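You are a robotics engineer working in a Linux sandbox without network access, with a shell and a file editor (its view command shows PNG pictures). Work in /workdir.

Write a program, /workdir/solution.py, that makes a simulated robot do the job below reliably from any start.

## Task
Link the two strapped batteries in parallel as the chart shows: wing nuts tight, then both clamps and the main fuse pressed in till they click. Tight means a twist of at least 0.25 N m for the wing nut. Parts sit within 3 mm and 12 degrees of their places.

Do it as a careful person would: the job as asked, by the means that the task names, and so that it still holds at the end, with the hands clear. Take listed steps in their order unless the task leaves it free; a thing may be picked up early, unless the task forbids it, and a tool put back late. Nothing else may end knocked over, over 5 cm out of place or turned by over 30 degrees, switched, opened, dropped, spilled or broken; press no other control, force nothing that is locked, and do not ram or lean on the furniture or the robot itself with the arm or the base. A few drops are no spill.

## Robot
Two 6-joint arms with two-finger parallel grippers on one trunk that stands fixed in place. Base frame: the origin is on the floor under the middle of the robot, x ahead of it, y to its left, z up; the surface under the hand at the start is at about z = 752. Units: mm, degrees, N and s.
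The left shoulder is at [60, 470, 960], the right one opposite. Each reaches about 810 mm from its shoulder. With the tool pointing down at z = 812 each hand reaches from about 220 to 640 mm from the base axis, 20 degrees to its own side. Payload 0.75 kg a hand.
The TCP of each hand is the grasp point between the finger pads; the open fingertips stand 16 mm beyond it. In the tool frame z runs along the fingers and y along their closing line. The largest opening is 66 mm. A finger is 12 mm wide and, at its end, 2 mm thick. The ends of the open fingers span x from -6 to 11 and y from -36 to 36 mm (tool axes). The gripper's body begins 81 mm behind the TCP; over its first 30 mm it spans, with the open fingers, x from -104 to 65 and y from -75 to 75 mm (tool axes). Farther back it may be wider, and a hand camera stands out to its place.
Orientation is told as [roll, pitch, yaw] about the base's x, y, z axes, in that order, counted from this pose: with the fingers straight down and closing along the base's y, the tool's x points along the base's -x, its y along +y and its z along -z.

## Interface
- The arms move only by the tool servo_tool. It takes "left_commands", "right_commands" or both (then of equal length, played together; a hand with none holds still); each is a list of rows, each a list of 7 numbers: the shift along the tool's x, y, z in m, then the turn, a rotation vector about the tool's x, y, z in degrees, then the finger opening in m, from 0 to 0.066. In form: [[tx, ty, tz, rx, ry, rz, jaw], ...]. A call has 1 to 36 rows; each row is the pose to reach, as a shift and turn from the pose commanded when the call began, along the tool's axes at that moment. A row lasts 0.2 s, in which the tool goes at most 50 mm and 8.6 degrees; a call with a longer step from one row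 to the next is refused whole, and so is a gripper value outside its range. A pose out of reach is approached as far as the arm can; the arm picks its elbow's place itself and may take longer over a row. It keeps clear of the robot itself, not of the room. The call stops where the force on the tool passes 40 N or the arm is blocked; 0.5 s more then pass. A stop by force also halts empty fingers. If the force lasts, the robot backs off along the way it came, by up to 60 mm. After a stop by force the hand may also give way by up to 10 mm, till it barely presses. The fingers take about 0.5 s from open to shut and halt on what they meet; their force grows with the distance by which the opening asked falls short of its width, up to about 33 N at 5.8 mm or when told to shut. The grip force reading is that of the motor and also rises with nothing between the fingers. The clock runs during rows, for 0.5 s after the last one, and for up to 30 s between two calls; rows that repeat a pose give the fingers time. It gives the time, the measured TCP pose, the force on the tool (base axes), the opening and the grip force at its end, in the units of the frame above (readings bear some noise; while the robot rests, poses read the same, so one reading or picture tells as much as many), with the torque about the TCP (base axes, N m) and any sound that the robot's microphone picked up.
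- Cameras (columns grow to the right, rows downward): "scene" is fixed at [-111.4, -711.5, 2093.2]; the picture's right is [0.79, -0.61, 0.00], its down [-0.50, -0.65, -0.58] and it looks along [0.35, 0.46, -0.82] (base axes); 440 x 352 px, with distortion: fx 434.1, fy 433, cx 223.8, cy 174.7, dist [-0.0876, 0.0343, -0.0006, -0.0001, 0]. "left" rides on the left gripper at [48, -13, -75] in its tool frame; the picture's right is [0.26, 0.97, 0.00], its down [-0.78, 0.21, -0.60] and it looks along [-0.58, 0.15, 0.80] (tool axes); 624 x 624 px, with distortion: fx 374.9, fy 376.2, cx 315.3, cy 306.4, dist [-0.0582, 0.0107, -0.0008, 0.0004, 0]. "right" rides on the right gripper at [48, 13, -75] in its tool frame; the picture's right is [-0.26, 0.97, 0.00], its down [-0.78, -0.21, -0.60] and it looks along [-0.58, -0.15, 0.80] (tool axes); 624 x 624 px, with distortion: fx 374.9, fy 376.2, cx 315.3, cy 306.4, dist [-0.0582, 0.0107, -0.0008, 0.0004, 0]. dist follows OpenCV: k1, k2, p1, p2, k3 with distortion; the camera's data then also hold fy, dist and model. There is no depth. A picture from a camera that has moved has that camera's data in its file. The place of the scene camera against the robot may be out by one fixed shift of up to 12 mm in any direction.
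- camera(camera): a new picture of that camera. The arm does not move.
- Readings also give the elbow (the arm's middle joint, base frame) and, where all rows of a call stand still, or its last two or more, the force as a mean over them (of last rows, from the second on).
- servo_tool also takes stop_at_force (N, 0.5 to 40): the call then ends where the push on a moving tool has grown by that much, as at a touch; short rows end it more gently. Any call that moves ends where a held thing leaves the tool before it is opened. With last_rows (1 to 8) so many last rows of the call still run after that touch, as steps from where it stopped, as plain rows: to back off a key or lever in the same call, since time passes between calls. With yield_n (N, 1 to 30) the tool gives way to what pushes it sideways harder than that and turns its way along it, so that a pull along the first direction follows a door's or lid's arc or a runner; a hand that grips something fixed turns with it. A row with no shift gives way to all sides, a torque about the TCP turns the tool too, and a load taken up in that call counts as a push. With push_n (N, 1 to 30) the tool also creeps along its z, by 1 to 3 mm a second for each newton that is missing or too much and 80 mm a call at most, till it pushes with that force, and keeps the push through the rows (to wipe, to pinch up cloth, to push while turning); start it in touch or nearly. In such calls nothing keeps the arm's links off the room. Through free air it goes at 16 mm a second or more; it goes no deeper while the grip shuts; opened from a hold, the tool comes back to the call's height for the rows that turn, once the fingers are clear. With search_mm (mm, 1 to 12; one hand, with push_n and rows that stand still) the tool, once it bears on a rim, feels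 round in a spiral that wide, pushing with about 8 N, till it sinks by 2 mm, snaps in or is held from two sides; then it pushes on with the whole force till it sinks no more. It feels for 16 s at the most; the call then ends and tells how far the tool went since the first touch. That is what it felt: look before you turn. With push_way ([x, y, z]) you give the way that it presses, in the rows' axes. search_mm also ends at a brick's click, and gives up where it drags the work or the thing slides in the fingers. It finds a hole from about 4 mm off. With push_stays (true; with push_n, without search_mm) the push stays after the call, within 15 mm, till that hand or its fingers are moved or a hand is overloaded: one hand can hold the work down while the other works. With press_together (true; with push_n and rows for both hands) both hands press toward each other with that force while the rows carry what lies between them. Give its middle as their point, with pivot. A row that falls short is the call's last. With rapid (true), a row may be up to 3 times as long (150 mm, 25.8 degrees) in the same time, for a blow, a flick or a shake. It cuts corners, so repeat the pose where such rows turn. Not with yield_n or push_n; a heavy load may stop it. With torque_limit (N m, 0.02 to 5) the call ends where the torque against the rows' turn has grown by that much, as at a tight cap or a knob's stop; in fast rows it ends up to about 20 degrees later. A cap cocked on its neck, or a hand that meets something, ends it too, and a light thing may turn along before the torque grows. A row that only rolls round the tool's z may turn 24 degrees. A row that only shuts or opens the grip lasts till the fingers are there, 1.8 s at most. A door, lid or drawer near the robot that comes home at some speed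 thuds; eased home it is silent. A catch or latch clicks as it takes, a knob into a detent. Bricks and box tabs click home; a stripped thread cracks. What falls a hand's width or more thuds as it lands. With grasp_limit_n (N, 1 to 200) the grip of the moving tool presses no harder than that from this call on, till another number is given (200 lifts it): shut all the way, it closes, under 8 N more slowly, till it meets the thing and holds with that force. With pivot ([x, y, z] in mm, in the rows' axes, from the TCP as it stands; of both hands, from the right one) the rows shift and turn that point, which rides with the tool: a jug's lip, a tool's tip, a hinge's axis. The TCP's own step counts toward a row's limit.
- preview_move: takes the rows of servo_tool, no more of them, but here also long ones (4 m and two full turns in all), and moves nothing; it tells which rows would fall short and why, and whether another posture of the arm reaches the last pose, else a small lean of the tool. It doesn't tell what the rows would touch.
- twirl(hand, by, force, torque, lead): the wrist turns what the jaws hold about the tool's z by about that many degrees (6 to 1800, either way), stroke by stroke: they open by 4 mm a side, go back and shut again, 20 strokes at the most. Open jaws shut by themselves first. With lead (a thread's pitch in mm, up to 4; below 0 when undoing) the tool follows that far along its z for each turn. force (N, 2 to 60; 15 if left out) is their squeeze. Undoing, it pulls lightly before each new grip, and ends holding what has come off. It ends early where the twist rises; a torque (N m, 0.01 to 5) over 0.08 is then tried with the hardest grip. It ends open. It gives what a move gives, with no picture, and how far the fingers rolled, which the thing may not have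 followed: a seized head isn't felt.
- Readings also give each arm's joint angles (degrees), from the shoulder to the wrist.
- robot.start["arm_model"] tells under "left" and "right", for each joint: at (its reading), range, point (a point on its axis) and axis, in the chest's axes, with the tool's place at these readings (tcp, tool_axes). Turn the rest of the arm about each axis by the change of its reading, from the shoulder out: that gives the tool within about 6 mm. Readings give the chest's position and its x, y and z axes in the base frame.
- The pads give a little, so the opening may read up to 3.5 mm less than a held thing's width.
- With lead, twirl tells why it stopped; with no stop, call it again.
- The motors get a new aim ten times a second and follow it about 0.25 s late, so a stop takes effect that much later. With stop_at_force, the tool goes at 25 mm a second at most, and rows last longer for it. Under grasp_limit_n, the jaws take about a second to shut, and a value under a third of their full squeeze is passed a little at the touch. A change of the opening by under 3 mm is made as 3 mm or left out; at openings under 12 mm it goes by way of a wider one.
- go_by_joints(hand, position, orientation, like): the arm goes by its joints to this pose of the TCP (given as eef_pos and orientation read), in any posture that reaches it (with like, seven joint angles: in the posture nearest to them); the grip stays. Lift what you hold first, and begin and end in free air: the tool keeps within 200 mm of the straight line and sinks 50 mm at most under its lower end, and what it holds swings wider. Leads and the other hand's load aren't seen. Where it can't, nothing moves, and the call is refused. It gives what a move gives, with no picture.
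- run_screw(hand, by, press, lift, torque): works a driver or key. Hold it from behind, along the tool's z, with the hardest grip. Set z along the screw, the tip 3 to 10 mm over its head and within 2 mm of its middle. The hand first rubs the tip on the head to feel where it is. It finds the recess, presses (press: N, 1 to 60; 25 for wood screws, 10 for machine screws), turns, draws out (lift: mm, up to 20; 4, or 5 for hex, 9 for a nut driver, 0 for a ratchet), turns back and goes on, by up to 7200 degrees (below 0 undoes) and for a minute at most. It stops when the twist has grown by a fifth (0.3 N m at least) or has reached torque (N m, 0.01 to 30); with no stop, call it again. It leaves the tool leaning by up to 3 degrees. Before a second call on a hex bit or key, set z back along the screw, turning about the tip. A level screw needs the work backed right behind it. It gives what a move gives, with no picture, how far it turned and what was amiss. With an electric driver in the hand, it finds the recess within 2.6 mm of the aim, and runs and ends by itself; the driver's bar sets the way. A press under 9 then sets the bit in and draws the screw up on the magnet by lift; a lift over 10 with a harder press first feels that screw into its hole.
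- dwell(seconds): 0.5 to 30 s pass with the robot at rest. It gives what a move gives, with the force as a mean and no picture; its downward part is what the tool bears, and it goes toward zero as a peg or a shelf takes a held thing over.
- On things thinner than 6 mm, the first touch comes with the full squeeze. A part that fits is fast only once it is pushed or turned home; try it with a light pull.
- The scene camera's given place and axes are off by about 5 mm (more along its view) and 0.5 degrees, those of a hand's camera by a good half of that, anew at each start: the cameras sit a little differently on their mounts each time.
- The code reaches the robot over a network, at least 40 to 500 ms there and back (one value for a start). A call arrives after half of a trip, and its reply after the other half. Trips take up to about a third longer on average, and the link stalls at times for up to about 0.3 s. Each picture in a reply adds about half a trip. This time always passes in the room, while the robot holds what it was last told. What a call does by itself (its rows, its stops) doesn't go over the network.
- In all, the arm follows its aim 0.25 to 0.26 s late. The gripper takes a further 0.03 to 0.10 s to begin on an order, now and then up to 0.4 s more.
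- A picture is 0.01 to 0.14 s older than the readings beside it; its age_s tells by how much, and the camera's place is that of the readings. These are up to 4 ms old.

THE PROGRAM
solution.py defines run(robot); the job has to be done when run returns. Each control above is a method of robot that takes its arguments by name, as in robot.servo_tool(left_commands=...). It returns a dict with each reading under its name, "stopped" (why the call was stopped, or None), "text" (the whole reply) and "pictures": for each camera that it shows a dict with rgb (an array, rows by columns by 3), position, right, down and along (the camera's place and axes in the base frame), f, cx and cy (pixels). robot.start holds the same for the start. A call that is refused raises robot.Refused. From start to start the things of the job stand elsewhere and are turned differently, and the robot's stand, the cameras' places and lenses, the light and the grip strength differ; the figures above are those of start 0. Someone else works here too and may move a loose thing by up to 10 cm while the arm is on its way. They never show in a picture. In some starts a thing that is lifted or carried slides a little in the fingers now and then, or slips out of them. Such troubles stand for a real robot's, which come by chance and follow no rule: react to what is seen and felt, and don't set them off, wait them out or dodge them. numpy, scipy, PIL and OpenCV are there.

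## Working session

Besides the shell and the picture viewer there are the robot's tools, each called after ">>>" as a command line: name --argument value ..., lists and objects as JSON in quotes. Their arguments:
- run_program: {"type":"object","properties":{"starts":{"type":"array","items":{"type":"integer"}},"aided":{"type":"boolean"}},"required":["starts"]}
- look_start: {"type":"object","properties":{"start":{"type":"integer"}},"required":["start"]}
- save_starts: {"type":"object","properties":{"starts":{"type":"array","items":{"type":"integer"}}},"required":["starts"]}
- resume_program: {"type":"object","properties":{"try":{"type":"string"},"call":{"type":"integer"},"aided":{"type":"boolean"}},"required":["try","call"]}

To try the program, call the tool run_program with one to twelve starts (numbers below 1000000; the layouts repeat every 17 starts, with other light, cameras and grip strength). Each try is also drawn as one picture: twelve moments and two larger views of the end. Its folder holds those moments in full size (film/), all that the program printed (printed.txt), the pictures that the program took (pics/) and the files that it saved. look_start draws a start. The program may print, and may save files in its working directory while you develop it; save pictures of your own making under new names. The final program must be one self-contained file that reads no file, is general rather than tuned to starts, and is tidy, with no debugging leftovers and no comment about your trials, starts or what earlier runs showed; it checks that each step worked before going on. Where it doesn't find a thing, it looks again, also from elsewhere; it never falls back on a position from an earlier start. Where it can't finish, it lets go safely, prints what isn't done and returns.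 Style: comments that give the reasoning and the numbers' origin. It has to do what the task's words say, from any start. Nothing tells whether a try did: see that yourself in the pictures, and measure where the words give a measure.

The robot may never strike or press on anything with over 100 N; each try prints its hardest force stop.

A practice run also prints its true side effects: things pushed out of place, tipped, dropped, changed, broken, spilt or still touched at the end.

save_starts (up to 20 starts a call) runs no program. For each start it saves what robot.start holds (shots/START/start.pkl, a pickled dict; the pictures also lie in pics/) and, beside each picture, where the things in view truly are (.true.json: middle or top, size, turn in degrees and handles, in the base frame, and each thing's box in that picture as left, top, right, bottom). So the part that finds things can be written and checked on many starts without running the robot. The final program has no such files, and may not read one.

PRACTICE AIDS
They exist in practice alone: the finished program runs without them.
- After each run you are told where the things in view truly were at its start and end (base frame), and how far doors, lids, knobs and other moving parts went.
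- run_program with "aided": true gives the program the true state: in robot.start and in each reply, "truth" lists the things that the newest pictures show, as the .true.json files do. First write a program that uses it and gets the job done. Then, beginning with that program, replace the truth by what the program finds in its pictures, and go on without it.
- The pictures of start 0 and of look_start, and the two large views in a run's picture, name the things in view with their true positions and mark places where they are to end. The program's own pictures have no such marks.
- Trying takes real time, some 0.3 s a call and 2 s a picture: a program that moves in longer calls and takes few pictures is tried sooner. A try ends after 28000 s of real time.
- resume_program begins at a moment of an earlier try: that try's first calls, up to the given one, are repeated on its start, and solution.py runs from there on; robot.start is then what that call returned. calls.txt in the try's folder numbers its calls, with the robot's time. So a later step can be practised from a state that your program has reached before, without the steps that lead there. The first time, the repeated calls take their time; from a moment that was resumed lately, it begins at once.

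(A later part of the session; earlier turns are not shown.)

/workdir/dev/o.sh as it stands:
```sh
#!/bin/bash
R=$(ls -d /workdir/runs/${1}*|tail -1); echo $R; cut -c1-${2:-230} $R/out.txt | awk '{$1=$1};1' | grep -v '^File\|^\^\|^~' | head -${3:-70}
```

```bash
cd /workdir; dev/o.sh 040_start2 170 100 | tail -n +5 | grep -v "near\|opening"; dev/o.sh 040_start14 170 100;  dev/o.sh 040_start16 150 100 | grep "calib\|ring\|second\|again\|scan\|<"
```

```text
[38 t58] calibrated right 4 [-1.04 -0.57 0.56 3.43 2.15 -0.05] [-2.11 2.26 -1.7 -0.01 -0.03 -0. ] [459.53 -78.42 922.23]
[39 t61] == red
[42 t63] scan red lug [(0.65, array([ 359., -383.])), (0.63, array([ 408., -580.])), (0.18, array([ 658., -555.])), (-0.02, array([ 570., -570.]))]
[45 t71] again red lug 15 [(0.64, array([0.6, 1.1, 1.4, 0.3, 0.2, 0.1])), (0.32, array([-9.3, 9. , 2.7, 0.5, -0.1, -4.4]))]
[48 t75] take 0.65 76.68 [ 0.28 -0.51 1.6 0.07 -0.03 0.01]
[52 t80] at grasp [-1.23 -0.37 0.87 0.03 0.17 0.13] [ -14.8 29.6 112.6 -1.9 46.9 -148.6] [-4.2 0.4 15.2]
[56 t84] held 0.74 65 [-0.91 1.39 -1.49 -1.4 0.61 -0.11] 13.0
[60 t94] held 0.79 67 [ 0.03 0.01 -0.34 0.06 0.45 0.09] 12.7
[60 t94] ring [-1.46 0.67 22.41] [-0.27 -0.53 -0.44] [ 46.7 11. 95.7 8.2 69.7 -66.3] 446.42
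[67 t103] held 0.73 62 [ 0.02 0.01 -0.09 -0.16 0.02 -0.04] 12.7
[67 t103] ring [-0.7 0.68 9.87] [ 0.38 -0.13 -0.02] [ 46.3 11.6 97.4 9.2 67.3 -67.9] 440.45
[74 t117] second 0.81 96.12 [ 1.1 -0.04 1.02 1.61 -2.77 -0.1 ]
[77 t120] take 0.75 88.14 [ 0.3 -0.48 -0.57 0.83 -0.95 -0.32]
[78 t122] at grasp [ 0.06 -0.52 0.83 -0.02 -0.06 0.25] [ 56.5 39.9 52.9 8.2 81. -64.4] [ 2.5 -1.5 7.6]
[82 t126] held 0.76 65 [ 0.1 0.66 -1.59 -0.11 1.74 0.47] 12.7
[85 t129] held 0.78 68 [ 0.02 0.01 -0.21 0. 0.43 0.01] 12.7
[85 t129] ring [ 1.13 0.39 20.47] [ 0.75 -0.06 -0.01] [ 58. 33.7 60.5 10.3 77.4 -54. ] 550.81
[92 t138] held 0.75 65 [-0.08 -0.01 -0.43 -0.22 1.02 -0. ] 12.7
[92 t138] ring [-0.94 -0.67 8.88] [ 0.84 -0.69 0.22] [ 57.9 33.4 63.1 10.8 74.4 -54.5] 544.64
[96 t147] == black
[99 t149] scan black lug [(0.7, array([332., 229.])), (0.69, array([299., 428.])), (0.46, array([642., 163.])), (0.26, array([718., 140.]))]
[102 t157] again black lug 15 [(0.72, array([3.4, 1.3, 0.6, 0.5, 0.6, 0.8])), (0.72, array([3.2, 1.4, 0.8, 0.4, 0.9, 0.8]))]
[103 t157] < servo_tool left hand out of reach, approached as far as the arm can: row 2 (row 2: joint 6 at its end (1 is at the shoulder); short by 15.0 mm and 0.0 degr
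[105 t161] take 0.74 50.0 [ 0.19 -0.01 -0.05 0.54 0.25 -0.07]
[106 t161] < servo_tool left hand out of reach, approached as far as the arm can: row 1 (row 1: joint 6 at its end (1 is at the shoulder); short by 7.0 mm and 1.0 degre
[107 t163] < servo_tool left hand out of reach, approached as far as the arm can: row 1 (row 1: joint 6 at its end (1 is at the shoulder); short by 25.0 mm and 1.0 degr
[108 t164] < servo_tool left hand out of reach, approached as far as the arm can: row 1 (row 1: joint 6 at its end (1 is at the shoulder); short by 23.0 mm and 1.0 degr
[109 t165] < servo_tool left hand out of reach, approached as far as the arm can: row 1 (row 1: joint 6 at its end (1 is at the shoulder); short by 23.0 mm and 1.0 degr
[109 t166] at grasp [ 0.04 0.78 41.73 -2.03 2.44 0.81] [ -23.1 18.6 158.8 104.9 47.7 -172.8] [-0.8 -0.1 3.6]
[111 t167] < servo_tool left hand out of reach, approached as far as the arm can: row 1 (row 1: joint 6 at its end (1 is at the shoulder); short by 42.0 mm and 3.0 degr
[116 t175] scan black lug [(0.9, array([298., 430.])), (0.75, array([331., 230.])), (0.32, array([616., 223.])), (-0.07, array([519., 256.]))]
[119 t182] again black lug 15 [(0.26, array([ 4.7, -0.9, 2.6, 1. , -0.1, 0.5])), (-0.06, array([10.2, -9.4, 3.8, 2.1, 1.5, 1.6]))]
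[119 t182] again black lug 130 [(0.26, array([ 4.7, -0.9, 2.6, 1. , -0.1, 0.5])), (-0.19, array([ 49. , -87.9, 6.2, 0.2, -1. , -35.1]))]
[122 t190] scan black lug [(0.8, array([332., 226.])), (0.62, array([299., 427.])), (0.31, array([586., 310.])), (0.28, array([690., 735.]))]
[125 t198] again black lug 15 [(0.69, array([ 4.5, 2.2, 0.3, 0.4, -0.2, -0.2])), (0.69, array([ 3.7, 2.7, 1.2, 0.3, 0.8, -0. ]))]
[126 t198] < servo_tool left hand out of reach, approached as far as the arm can: row 2 (row 2: joint 6 at its end (1 is at the shoulder); short by 14.0 mm and 1.0 degr
[128 t202] take 0.76 50.0 [-0.57 -0.17 1.07 0.4 0.23 0.15]
[129 t202] < servo_tool left hand out of reach, approached as far as the arm can: row 1 (row 1: joint 6 at its end (1 is at the shoulder); short by 7.0 mm and 0.0 degre
[130 t203] < servo_tool left hand out of reach, approached as far as the arm can: row 1 (row 1: joint 6 at its end (1 is at the shoulder); short by 23.0 mm and 1.0 degr
[131 t205] < servo_tool left hand out of reach, approached as far as the arm can: row 1 (row 1: joint 6 at its end (1 is at the shoulder); short by 23.0 mm and 1.0 degr
[132 t206] < servo_tool left hand out of reach, approached as far as the arm can: row 1 (row 1: joint 6 at its end (1 is at the shoulder); short by 23.0 mm and 1.0 degr
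[132 t207] at grasp [ 0.99 -0.79 42.06 -1.99 2.38 0.72] [ -22.4 18.7 158.8 105.5 47.8 -172.8] [-0.1 1.5 4.2]
[134 t208] < servo_tool left hand out of reach, approached as far as the arm can: row 1 (row 1: joint 6 at its end (1 is at the shoulder); short by 42.0 mm and 2.0 degr
[139 t216] scan black lug [(0.46, array([703., 227.])), (0.29, array([610., 232.])), (-0.07, array([530., 471.])), (-0.18, array([505., 457.]))]
[142 t221] scan black lug [(0.36, array([700., 157.])), (0.32, array([689., 195.])), (0.27, array([616., 222.])), (0.19, array([641., 296.]))]
[145 t227] scan black lug [(0.68, array([331., 231.])), (0.42, array([604., 327.])), (-0.15, array([586., 233.])), (-0.17, array([540., 243.]))]
Traceback (most recent call last):
main(r.job,r)
job.fit_link(DARK,job.left,job.right,1);print('== done')
self.first_ring(first, lug, goal, stud(first, end))
raise Trouble(f"the {lug.name} was not picked up")
lib.Trouble: the black lug was not picked up

[145 t227] real 284
/workdir/runs/040_start14
[13 t13] first 0.89 313.73
[25 t30] calibrated left 4 [-0.01 0.04 -0.17 5.34 -1.87 1.51] [-1.1 -1.04 3.06 -0.14 -0.38 -0.17] [466.28 103.05 922.19]
[29 t36] first 0.81 255.53
[41 t52] calibrated right 4 [-0.21 0. 0.2 -1.32 0.27 2.63] [ 0.02 -0.71 -2.48 -0.08 -0.06 0.19] [473.78 112.51 922.8 ]
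[42 t56] == red
[45 t58] scan red lug [(0.67, array([ 377., -371.])), (0.59, array([ 336., -173.])), (0.14, array([ 660., -193.])), (0.05, array([ 627., -359.]))]
[48 t66] again red lug 15 [(0.73, array([ 1.2, 2.1, -2.2, 0.1, 0.4, 0.9])), (0.32, array([-9.3, 10.3, 1.5, 0.1, 0.4, -4.7]))]
[51 t69] take 0.65 76.41 [ 0.34 -0.06 1.07 0.37 0.12 0.02]
[53 t72] at grasp [ 0.23 -0.49 0.72 0.1 -0.02 -0.04] [ 11.5 27.2 120. 25.8 44.4 -140.8] [ 1. -1.5 4.7]
[54 t73] opening 12.9
[57 t75] held 0.75 71 [-0.27 0.49 -0.6 1.08 0.33 1.5 ] 12.9
[58 t75] < servo_tool heard: thud | stopped in row 6 (right hand): the held thing left the tool; the commanded pose is now the measured one
Traceback (most recent call last):
main(r.job,r)
job.fit_link(RED,job.right,job.left,-1);print('== black')
self.first_ring(first, lug, goal, stud(first, end))
self.travel(arm, self.within_reach(arm, shifted(goal, Z * 60) @ inv(held)), speed=25)
self.move(arm, self.raised(arm, arm.aim), self.raised(arm, target), target, jaw=jaw, speed=speed)
raise Trouble(f"the {arm.hand} arm was stopped: {stopped}")
lib.Trouble: the right arm was stopped: stopped in row 6 (right hand): the held thing left the tool; the commanded pose is now the measured one

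[58 t77] real 119
[22 t31] calibrated left 4 [-0.01 0.04 0.43 -5.98 1.45 -0.74] [-0.75 -3.05 -2.6 0.2 -0.16 -0.1 ] [427.62 -12.84 921.51]
[38 t56] calibrated right 4 [-0.92 0.28 -0.25 2.83 2.52 0.04] [-1.3 1.43 2.53 -0.06 -0.05 -0.04] [410.17 -26.94 920.67]
[42 t62] scan red lug [(0.66, array([ 293., -319.])), (0.55, array([ 283., -521.])), (0.08, array([ 557., -494.])), (0.08, array([ 559., -495.]))]
[45 t69] again red lug 15 [(0.59, array([ 2.4, -0.1, 2.2, -0.3, -0.9, 0.7]))]
[58 t90] ring [ 0.84 2.63 23.74] [-0.69 -0.33 -0.45] [ 57.1 10.7 96.1 7.7 64.9 -58.2] 448.04
[64 t97] ring [-0.91 -0.1 9.7 ] [-0.94 -0.25 -0.17] [ 56.7 10.7 98.9 8.8 61.9 -59.8] 437.35
[71 t111] second 0.84 99.67 [-0.16 1.13 0.5 3.36 -1.01 0.05]
[85 t126] ring [-0.83 -0.45 21.72] [0.6 0.01 0.04] [ 57.6 18.1 85.1 17.5 68.6 -61.8] 483.16
[92 t134] ring [-0.82 -0.04 9.02] [-0.13 -0.23 -0.08] [ 57.4 18.2 87.4 18.1 65.7 -62.8] 475.79
[99 t145] scan black lug [(0.78, array([323., 485.])), (0.76, array([269., 291.])), (0.62, array([693., 187.])), (0.59, array([683., 190.]))]
[102 t153] again black lug 15 [(0.65, array([ 1.4, -0.9, 0.4, -0.1, 0.8, 0.8])), (0.15, array([ 3.4, -6.3, 0.5, 0.2, -0.7, -0.2]))]
[114 t173] ring [ 2.89 -0.61 22.8 ] [-0.34 -0.15 -0.18] [ 30.7 40.6 54.9 35.8 52.9 -48.7] 561.64
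[120 t180] ring [-0.39 -1.36 11.84] [ 0.03 0.12 -0.14] [ 31. 40.6 57. 36.2 51.2 -49.3] 557.39
[127 t189] ring [-0.5 -0.5 12.61] [-0.06 0.06 0.01] [ 30.9 40.2 57.6 36.5 50.8 -49.5] 556.17
[134 t197] ring [ 0.84 -0.97 12.46] [-0.68 -0.53 -0.44] [ 30.9 40.3 57.5 36.5 50.6 -49.6] 556.68
[139 t204] ring [-0.47 -0.22 12.14] [0.32 0.08 0.24] [ 31.1 40.3 57.4 35.5 50.9 -48.3] 556.53
[146 t212] ring [-0.4 -1.62 11.78] [-0.13 0.08 -0.01] [ 31. 40.4 57.4 36.2 50.8 -48.8] 556.38
[153 t221] ring [-0.64 -0.35 12.15] [-0.44 -0.1 -0.33] [ 30.9 40.1 58. 36.7 50.5 -49.6] 555.19
[160 t230] ring [ 0.01 -1.12 8.95] [-0.22 -0.01 0.06] [ 31. 40.3 58.1 36.5 50. -49.1] 555.02
[167 t242] second 0.47 51.3 [-0.03 0.82 0.49 -3.43 1.41 -0.11]
[180 t256] ring [-2.55 1.5 22.74] [-1.05 0.27 -0.95] [ 32.2 38.6 54.8 14.5 61.6 -36.3] 562.98
[186 t264] ring [ 0.69 0.5 10.15] [-2.41 1. 0.19] [ 31.5 38.8 57.1 16.5 58.8 -39.3] 558.46
```

```bash
cd /workdir; ls; ls src dev; wc -l src/*
```

```text
dev
pics
runs
shots
solution.py
src
start0
view
dev:
__pycache__
ba.py
banks.pkl
banks.py
base0.py
cam0.py
e1.py
e10.py
e11.py
e12.py
e13.py
e14.py
e15.py
e16.py
e17.py
e18.py
e19.py
e2.py
e20.py
e21.py
e22.py
e23.py
e24.py
e25.py
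e3.py
e4.py
e5.py
e6.py
e7.py
e8.py
e9.py
fit1.py
fr.py
fr2.py
fr3.py
fr4.py
fr5.py
fr6.py
g_batt.pkl
g_batt.py
g_fing.py
g_parts.py
g_parts2.py
harness.py
jl.py
kin0.py
lib.py
mont.py
o.sh
ortho.py
sfm.py
show.py
t2.py
t3.py
t4.py
t5.py
t6.py
t7.py
t_first.py
use.sh
wrench.py
x.py

src:
p1_geom.py
p2_vision.py
p3_models.py
p4_calib.py
p5_motion.py
p6_job.py
p7_links.py
  156 src/p1_geom.py
  295 src/p2_vision.py
  146 src/p3_models.py
  211 src/p4_calib.py
  204 src/p5_motion.py
  220 src/p6_job.py
   87 src/p7_links.py
 1319 total
```

```bash
cd /workdir; cat src/p1_geom.py src/p2_vision.py
```

```text
from collections import namedtuple

import cv2
import numpy as np
from scipy.optimize import least_squares, minimize
from scipy.spatial import ConvexHull
from scipy.spatial.transform import Rotation

# ------------------------------------------------------------------ poses
# A pose is a 4 x 4 matrix (mm). A small change of one is six numbers: a shift (mm) and a turn
# about its own origin (a rotation vector in degrees), both along the outer frame's axes.

X, Y, Z = np.eye(3)
HANDS = ("left", "right")
SIDE = {"left": 1.0, "right": -1.0}
DOWN = np.diag([-1.0, 1.0, -1.0])       # the tool's axes at orientation [0, 0, 0]
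inv = np.linalg.inv
norm = np.linalg.norm


def unit(v):
    return v / np.maximum(norm(v, axis=-1, keepdims=True), 1e-9)


def turn(vector):
    return Rotation.from_rotvec(vector, degrees=True).as_matrix()


def turn_of(rotation):
    return Rotation.from_matrix(rotation).as_rotvec(degrees=True)


def pose(place=(0, 0, 0), rotation=np.eye(3)):
    result = np.eye(4)
    result[:3, :3], result[:3, 3] = rotation, place
    return result


def upright(place, yaw=0.0):
    return pose(place, turn(Z * yaw))


def at(frame, points):
    return np.asarray(points, float) @ frame[:3, :3].T + frame[:3, 3]


def shifted(frame, shift):
    return pose(frame[:3, 3] + shift, frame[:3, :3])


def nudged(frame, change):
    return pose(frame[:3, 3] + change[:3], turn(change[3:]) @ frame[:3, :3])


def change_to(start, end):
    return np.r_[end[:3, 3] - start[:3, 3], turn_of(end[:3, :3] @ start[:3, :3].T)]


def turned_about(frame, point, vector):
    rotation = turn(vector)
    return pose(point + rotation @ (frame[:3, 3] - point), rotation @ frame[:3, :3])


def heading(vector):
    return np.degrees(np.arctan2(vector[1], vector[0]))


def way(yaw):
    return turn(Z * yaw)[:, 0]


def wrap(angle, period=360.0):
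    return (angle + period / 2) % period - period / 2


def angle_between(a, b):
    return np.degrees(np.arccos(np.clip(unit(a) @ unit(b), -1, 1)))


def in_axes(covariance, rotation):
    """The covariance of a pose change, given along the rotation's axes, in the outer frame's."""
    both = np.kron(np.eye(2), rotation)
    return both @ covariance @ both.T


def carried(covariance, offset):
    """The covariance of a pose change, told about a point this far from its origin."""
    lever = np.eye(6)
    lever[:3, 3:] = np.cross(np.radians(np.eye(3)), offset).T
    return lever @ covariance @ lever.T


def spread(*sigmas):
    return np.diag(np.square(sigmas, dtype=float))


# ------------------------------------------------------------------ the arms' kinematics
# Lengths and joint ranges from robot.start["arm_model"]; the joint that never moves is left out.

UPPER_ARM, FOREARM, WRIST_TO_TCP = np.array([60.0, 0.0, 300.0]), 300.0, 199.7
FULL_REACH = norm(UPPER_ARM) + FOREARM
JOINT_LOW = np.array([-175, -104, 2, -175, -105, -175])
JOINT_HIGH = np.array([175, 70, 178, 175, 126, 175])


def shoulder(hand):
    return np.array([60.0, 470.0 * SIDE[hand], 960.0])


def _about_y(angle):
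    return np.array([[np.cos(angle), 0, np.sin(angle)], [0, 1, 0], [-np.sin(angle), 0, np.cos(angle)]])


def _about_z(angle):
    return np.array([[np.cos(angle), -np.sin(angle), 0], [np.sin(angle), np.cos(angle), 0], [0, 0, 1]])


def forward(hand, joints):
    q, sense = np.radians(joints), -SIDE[hand]
    upper = _about_z(sense * q[0]) @ _about_y(q[1])
    lower = upper @ _about_y(q[2])
    tool = lower @ _about_z(sense * q[3]) @ _about_y(q[4]) @ _about_z(sense * q[5])
    return pose(shoulder(hand) + upper @ UPPER_ARM + lower[:, 2] * FOREARM + tool[:, 2] * WRIST_TO_TCP, tool)


def stretch(hand, tool):
    """The distance from the shoulder to the wrist."""
    return norm(tool[:3, 3] - tool[:3, 2] * WRIST_TO_TCP - shoulder(hand))


def backward(hand, tool, like=np.zeros(6)):
    """The joints for a pose, elbow up; beyond the reach, those of the stretched arm.
    Of the wrist's two ways to bend it takes the one whose roll is nearer to that of like."""
    wrist = tool[:3, 3] - tool[:3, 2] * WRIST_TO_TCP - shoulder(hand)
    upper, crank, sense = norm(UPPER_ARM), np.arctan2(UPPER_ARM[0], UPPER_ARM[2]), -SIDE[hand]
    bend = np.arccos(np.clip((wrist @ wrist - upper ** 2 - FOREARM ** 2) / (2 * upper * FOREARM), -1, 1))
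    swing = np.arctan2(wrist[1], wrist[0])
    lean = (np.arctan2(norm(wrist[:2]), wrist[2]) - crank
            - np.arctan2(FOREARM * np.sin(bend), upper + FOREARM * np.cos(bend)))
    rest = (_about_z(swing) @ _about_y(lean + bend + crank)).T @ tool[:3, :3]
    joints = np.degrees([sense * swing, lean, bend + crank, sense * np.arctan2(rest[1, 2], rest[0, 2]),
                         np.arccos(np.clip(rest[2, 2], -1, 1)), sense * np.arctan2(rest[2, 1], -rest[2, 0])])
    if abs(wrap(joints[3] - like[3])) > 90:
        joints[3:] = wrap(joints[3] + 180), -joints[4], wrap(joints[5] + 180)
    return joints


def aimed(place, yaw=0.0, tilt=0.0, lean=0.0, point=(0, 0, 0)):
    """A tool pose with a point of the tool at a place. The fingers point down and close across the
    heading yaw; tilt swings them out along that heading, and lean to its left."""
    rotation = turn(Z * yaw) @ turn(X * lean) @ turn(-Y * tilt) @ DOWN
    return pose(place - rotation @ point, rotation)


def levelled(frame):
    return upright(frame[:3, 3], heading(frame[:3, 0]))


# ------------------------------------------------------------------ shapes and their edges
# Things are found by laying a wire model over a picture and pulling its edges onto the picture's.
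# An edge's kind says how its inner side differs from its outer one.

ANY, LIGHT, DARK, RED, YELLOW, BLUE, UNRED, UNYELLOW, HIDDEN = range(9)
KIND_CHANNEL = np.array([0, 0, 0, 1, 2, 2, 1, 2])       # brightness, redness, yellowness
KIND_SIGN = np.array([0, 1, -1, 1, 1, -1, -1, -1])
CHANNELS = np.array([[0.33, 0.34, 0.33], [1.0, -1.0, 0.0], [0.5, 0.5, -1.0]], np.float32)


class Shape:
    """Edge samples plus the convex solids that may hide them."""

    def __init__(self, step=2.0):
        self.step = step
        self.rows, self.cones, self.solids = [], [], []

    def _add(self, points, tangent, out, face1, face2, outline, crease):
        vectors = np.broadcast_arrays(points, tangent, out, face1, face2)
        self.rows.append(np.c_[np.hstack(vectors), np.tile([outline, crease], (len(points), 1))])

    def _fractions(self, length, step=None):
        count = max(1, int(round(length / (step or self.step))))
        return (np.arange(count)[:, None] + 0.5) / count

    def line(self, a, b, out, kind, step=None):
        """An edge that shows from every side."""
        a, b = np.asarray(a, float), np.asarray(b, float)
        self._add(a + (b - a) * self._fractions(norm(b - a), step), unit(b - a), out, 0 * Z, 0 * Z, kind, kind)
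        return self

    def mark(self, corners, kind, sides=None, step=None):
        """A flat figure that faces up, its corners listed counter-clockwise."""
        corners = np.asarray(corners, float)
        for i in sides or range(len(corners)):
            a, b = corners[i], corners[(i + 1) % len(corners)]
            self._add(a + (b - a) * self._fractions(norm(b - a), step), unit(b - a),
                      np.cross(unit(b - a), Z), Z, -Z, kind, HIDDEN)
        return self

    def rim(self, centre, face, radius, outline, crease=ANY, wall=1, step=None, arc=(0, 360)):
        """The round edge of a face: its outer edge (wall 1), a hole's (-1) or a flat mark's (0)."""
        face = unit(np.asarray(face, float))
        first = X if abs(face[0]) < 0.9 else Z
        span = np.radians(arc[1] - arc[0])
        angles = np.radians(arc[0]) + span * self._fractions(span * radius, step)
        radial = np.cos(angles) * first + np.sin(angles) * np.cross(face, first)
        self._add(centre + radius * radial, np.cross(face, radial), radial, face,
                  radial if wall > 0 else -face, outline, crease)
        return self

    def band(self, centre, axis, radius, kind):
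        """A line round a level cylinder; the axis points from the line's inner side to its outer one."""
        angles = 2 * np.pi * self._fractions(2 * np.pi * radius)
        radial = np.cos(angles) * Z + np.sin(angles) * np.cross(axis, Z)
        self._add(centre + radius * radial, np.cross(axis, radial), axis, radial, -radial, kind, HIDDEN)
        return self

    def cone(self, a, b, radius_a, radius_b, kind, solid=True, step=None):
        """The side of a cylinder or cone; its outline depends on the eye's place."""
        a, b = np.asarray(a, float), np.asarray(b, float)
        if kind != HIDDEN:
            self.cones.append((a, b, radius_a, radius_b, kind, self._fractions(norm(b - a), step)))
        if solid:
            axis = unit(b - a)
            first = X if abs(axis[0]) < 0.9 else Z
            angles = np.arange(12)[:, None] * np.pi / 6
            radial = np.cos(angles) * first + np.sin(angles) * np.cross(axis, first)
            self.block(np.r_[a + radius_a * radial, b + radius_b * radial], HIDDEN, HIDDEN)
        return self

    def block(self, corners, outline, crease=ANY, step=None, keep=None):
        """A convex solid; keep(points) picks the part of its edges that is really there."""
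        corners = np.asarray(corners, float)
        hull = ConvexHull(corners)
        self.solids.append(np.unique(hull.equations.round(6), axis=0))
        if outline == HIDDEN and crease == HIDDEN:
            return self
        edges = {}
        for i, triangle in enumerate(hull.simplices):
            for k, j in enumerate(hull.neighbors[i]):
                if j > i and hull.equations[i, :3] @ hull.equations[j, :3] < 0.95:
                    edges[tuple(sorted(np.delete(triangle, k)))] = hull.equations[[i, j], :3]
        for (i, j), faces in sorted(edges.items()):
            a, b = corners[i], corners[j]
            points = a + (b - a) * self._fractions(norm(b - a), step)
            points = points[keep(points)] if keep else points
            self._add(points, unit(b - a), faces.sum(0), *faces, outline, crease)
        return self

    def samples(self, eye):
        """Points, tangents, outward directions and kinds of the edges, seen from the eye."""
        rows = np.concatenate(self.rows) if self.rows else np.zeros((0, 17))
        to_eye = unit(eye - rows[:, :3])
        facing = [(rows[:, k:k + 3] * to_eye).sum(1) for k in (9, 12)]
        kinds = np.where(np.minimum(*facing) > 0.08, rows[:, 16], rows[:, 15])
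        kinds[(np.maximum(*facing) < 0.08) & rows[:, 9:12].any(1)] = HIDDEN
        parts = [np.c_[rows[:, :9], kinds]]
        for a, b, radius_a, radius_b, kind, fractions in self.cones:
            axis = unit(b - a)
            across = eye - a - axis * ((eye - a) @ axis)
            radius_at_eye = radius_a + (radius_b - radius_a) * ((eye - a) @ axis) / norm(b - a)
            lean = radius_at_eye / max(norm(across), 1e-6)
            for side in (1, -1):
                radial = (np.clip(lean, -1, 1) * unit(across)
                          + side * np.sqrt(max(0, 1 - lean ** 2)) * np.cross(axis, unit(across)))
                start, end = a + radius_a * radial, b + radius_b * radial
                rest = np.r_[unit(end - start), radial, kind if abs(lean) < 0.7 else HIDDEN]
                parts.append(np.c_[start + (end - start) * fractions, np.tile(rest, (len(fractions), 1))])
        rows = np.concatenate(parts)
        return rows[:, :3], rows[:, 3:6], rows[:, 6:9], rows[:, 9].astype(int)

    def hides(self, eye, points, margin=-0.25):
        """Which of the points lie behind a solid, grown by the margin."""
        hidden = np.zeros(len(points), bool)
        for planes in self.solids:
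            start = planes[:, :3] @ eye + planes[:, 3] - margin
            rate = (points - eye) @ planes[:, :3].T
            with np.errstate(divide="ignore", invalid="ignore"):
                crossing = -start / rate
            enters = np.where(rate < 0, crossing, 0).max(1)
            leaves = np.where(rate >= 0, crossing, 1).min(1)
            hidden |= np.maximum(enters, 0) < np.minimum(leaves, 1)
        return hidden


def box(xs, ys, zs):
    return np.array([(x, y, z) for x in xs for y in ys for z in zs], float)


def rectangle(x0, x1, y0, y1, z):
    return np.array([(x0, y0, z), (x1, y0, z), (x1, y1, z), (x0, y1, z)], float)


# A fitted pose; share is the part of the visible edge samples that found their edge, count their number.
Match = namedtuple("Match", "pose information share count")


class Picture:
    """One camera picture, with the search for edges in it. Points are in the camera's frame."""

    def __init__(self, data):
        self.rgb = np.ascontiguousarray(data["rgb"])
        self.focal = np.array([data["f"], data.get("fy", data["f"])])
        self.centre = np.array([data["cx"], data["cy"]])
        self.dist = np.array(data.get("dist", np.zeros(5)), float)
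        self.size = np.array(self.rgb.shape[1::-1])
        self.channels = cv2.GaussianBlur(self.rgb.astype(np.float32), (0, 0), 0.7) @ CHANNELS.T
        self._slopes = {}
        self.screens = []                # (shape, its pose in the camera's frame, margin): in the way

    def pixels(self, points):
        flat = points[..., :2] / np.maximum(points[..., 2:], 5.0)
        x, y = flat[..., 0], flat[..., 1]
        k1, k2, p1, p2 = self.dist[:4]
        r2 = np.minimum(x * x + y * y, 2.0)
        skew = np.stack([2 * p1 * x * y + p2 * (r2 + 2 * x * x), p1 * (r2 + 2 * y * y) + 2 * p2 * x * y], -1)
        return (flat * (1 + k1 * r2 + k2 * r2 ** 2)[..., None] + skew) * self.focal + self.centre

    def rays(self, pixels):
        matrix = np.array([[self.focal[0], 0, self.centre[0]], [0, self.focal[1], self.centre[1]], [0, 0, 1]])
        flat = cv2.undistortPoints(np.asarray(pixels, float).reshape(-1, 1, 2), matrix, self.dist)[:, 0]
        return np.c_[flat, np.ones(len(flat))]

    def shows(self, points, border=4):
        pixels = self.pixels(points)
        seen = (points[:, 2] > 20) & (pixels > border).all(1) & (pixels < self.size - 1 - border).all(1)
        for shape, frame, margin in self.screens:
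            back = inv(frame)
            seen[seen] = ~shape.hides(back[:3, 3], at(back, points[seen]), margin)
        return seen

    def outline(self, shape, frame):
        """The shape's visible edge samples: index, point, pixel, outward normal in the picture, kind."""
        eye = inv(frame)[:3, 3]
        points, tangents, outs, kinds = shape.samples(eye)
        index = np.flatnonzero((kinds != HIDDEN) & self.shows(at(frame, points)))
        index = index[~shape.hides(eye, points[index])]
        pixels, ahead, beside = (self.pixels(at(frame, points[index] + 0.2 * step))
                                 for step in (0, tangents[index], outs[index]))
        normals = unit(ahead - pixels)[:, ::-1] * [1, -1]
        normals *= np.where((normals * (beside - pixels)).sum(1) < 0, -1, 1)[:, None]
        return index, points[index], pixels, normals, kinds[index]

    def edges(self, pixels, normals, kinds, reach):
        """For each sample, how far along its normal the likeliest edge lies, and how clear it is (0 to 1)."""
        half = int(np.ceil(reach)) + 2
        steps = np.arange(-half, half + 1.0)
        tangents = normals[:, ::-1] * [1, -1]
        grid = pixels[:, None] + steps[:, None] * normals[:, None]
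        profile = np.mean([cv2.remap(self.channels, (grid + side * tangents[:, None]).astype(np.float32), None,
                                     cv2.INTER_LINEAR, borderMode=cv2.BORDER_REPLICATE)
                           for side in (-1.3, 0, 1.3)], 0)
        rows = np.arange(len(pixels))
        values = profile[rows, :, KIND_CHANNEL[kinds]]
        # Contrast as a share of the brightness there, so that shade and sunlight weigh alike.
        fall = (values[:, :-2] - values[:, 2:]) / (profile[:, :, 0].mean(1, keepdims=True) + 25)
        fall = np.where(KIND_SIGN[kinds, None] == 0, abs(fall), fall * KIND_SIGN[kinds, None])
        middle = fall[:, 1:-1]
        peaks = (middle >= fall[:, :-2]) & (middle > fall[:, 2:]) & (middle > 0)
        merit = peaks * np.sqrt(abs(middle)) * np.exp(-0.7 * (steps[2:-2] / reach) ** 2)
        best = merit.argmax(1)
        before, top, after = (fall[rows, best + k] for k in range(3))
        offset = steps[best + 2] + np.clip(0.5 * (after - before) / np.maximum(2 * top - before - after, 1e-6), -1, 1)
        # Grain makes steps of about 2 %; from 8 % on an edge is beyond doubt.
        return offset, np.clip((top - 0.02) / 0.06, 0, 1) * peaks[rows, best]

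    def slopes(self, blur):
        """The channels' gradients at this blur, as shares of the brightness."""
        if blur not in self._slopes:
            smooth = cv2.GaussianBlur(self.channels, (0, 0), blur)
            level = cv2.GaussianBlur(self.channels[..., :1], (0, 0), 2 * blur)[..., None] + 25
            self._slopes[blur] = np.stack([2 * blur * np.gradient(smooth, axis=k) / level for k in (1, 0)], -1)
        return self._slopes[blur]

    def merit(self, pixels, normals, kinds, blur):
        """For each try, a row of pixels, how well the blurred picture's edges agree with the samples (0 to 1)."""
        u, v = np.moveaxis(np.clip(np.rint(pixels), 0, self.size - 1).astype(int), -1, 0)
        slope = self.slopes(blur)[v, u, KIND_CHANNEL[kinds]]
        fall = -(slope * normals).sum(-1)
        fall = np.where(KIND_SIGN[kinds] == 0, abs(fall), fall * KIND_SIGN[kinds])
        askew = abs(slope[..., 0] * normals[:, 1] - slope[..., 1] * normals[:, 0])
        return np.sqrt(np.clip((fall - askew) / 0.12, 0, 1)).mean(-1)

    def _motion(self, frame, points):
        """How the points' pixels move with each of the six changes of the pose."""
        placed = at(frame, points)
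        moves = [np.tile(axis, (len(points), 1)) for axis in np.eye(3)]
        moves += [np.cross(np.radians(axis), placed - frame[:3, 3]) for axis in np.eye(3)]
        return (self.pixels(placed + 0.01 * np.array(moves)) - self.pixels(placed)).transpose(1, 2, 0) / 0.01

    def candidates(self, shape, guess, covariance, keep):
        """Likely poses near the guess, from random tries on the blurred picture, and how near they are (px)."""
        _, points, pixels, normals, kinds = self.outline(shape, guess)
        if len(points) < 8:
            return [], 0
        some = np.linspace(0, len(points) - 1, min(len(points), 90)).astype(int)
        points, pixels, normals, kinds = points[some], pixels[some], normals[some], kinds[some]
        root = np.linalg.cholesky(covariance + 1e-9 * np.eye(6))
        motion = self._motion(guess, points) @ root
        doubt = np.median(norm(np.einsum("ni,nik->nk", normals, motion), axis=1))
        if doubt < 2:
            return [guess], 2 + 1.5 * doubt
        blur = 1.5 if doubt < 12 else 2.5
        random = np.random.default_rng(0)

        def merit(tries):
            moved = pixels + (tries @ motion.reshape(-1, 6).T).reshape(len(tries), -1, 2)
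            return self.merit(moved, normals, kinds, blur) - 0.003 * (tries ** 2).sum(1)

        tries = 1.2 * random.standard_normal((int(np.clip(25 * doubt ** 2, 600, 9000)), 6))
        best = tries[np.argsort(-merit(tries))[:24]]
        for scatter in (0.25, 0.15, 0.08):
            near = best[:, None] + scatter * random.standard_normal((len(best), 50, 6))
            near[:, 0] = best
            best = near[np.arange(len(best)), merit(near.reshape(-1, 6)).reshape(len(best), -1).argmax(1)]
        chosen = []
        for one in best[np.argsort(-merit(best))]:
            if all(norm(motion @ (one - other), axis=1).mean() > 2 * blur for other in chosen):
                chosen.append(one)
        return [nudged(guess, root @ one) for one in chosen[:keep]], 2.5 * blur

    def refine(self, shape, frame, guess, covariance, reach):
        """Pulls the pose onto the edges. Gives it with its information matrix and the edges' support."""
        prior = inv(covariance + 1e-9 * np.eye(6))
        for reach in (reach, max(0.6 * reach, 2.5), 2.5, 2.0):
            _, points, pixels, normals, kinds = self.outline(shape, frame)
            if len(points) < 8:
                return Match(frame, np.zeros((6, 6)), 0.0, 0.0)
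            offsets, clear = self.edges(pixels, normals, kinds, reach)
            motion = np.einsum("ni,nik->nk", normals, self._motion(frame, points))
            step = np.zeros(6)
            for softness in (1.0, 0.5, 0.3, 0.3):
                # Neighbouring samples err together: each counts for 0.7 px, and 80 of them at most.
                weights = clear / (1 + ((offsets - motion @ step) / (softness * reach)) ** 2) ** 2
                weights *= min(1, 80 / len(points)) / 0.7 ** 2
                information = motion.T @ (motion * weights[:, None])
                step = np.linalg.solve(information + prior,
                                       motion.T @ (weights * offsets) + prior @ change_to(frame, guess))
            frame = nudged(frame, step)
        support = clear * np.exp(-((offsets - motion @ step) / 1.3) ** 2)
        return Match(frame, information, support.mean(), support.sum())

    def match(self, shape, guesses, covariance, keep=3):
        """The shape's best pose near any of the guesses."""
        best = Match(guesses[0], np.zeros((6, 6)), 0.0, 0.0)
        for guess in guesses:
            starts, reach = self.candidates(shape, guess, covariance, keep)
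            for start in starts:
                found = self.refine(shape, start, guess, covariance, reach)
                if found.share * np.sqrt(found.count) > best.share * np.sqrt(best.count):
                    best = found
        return best
```

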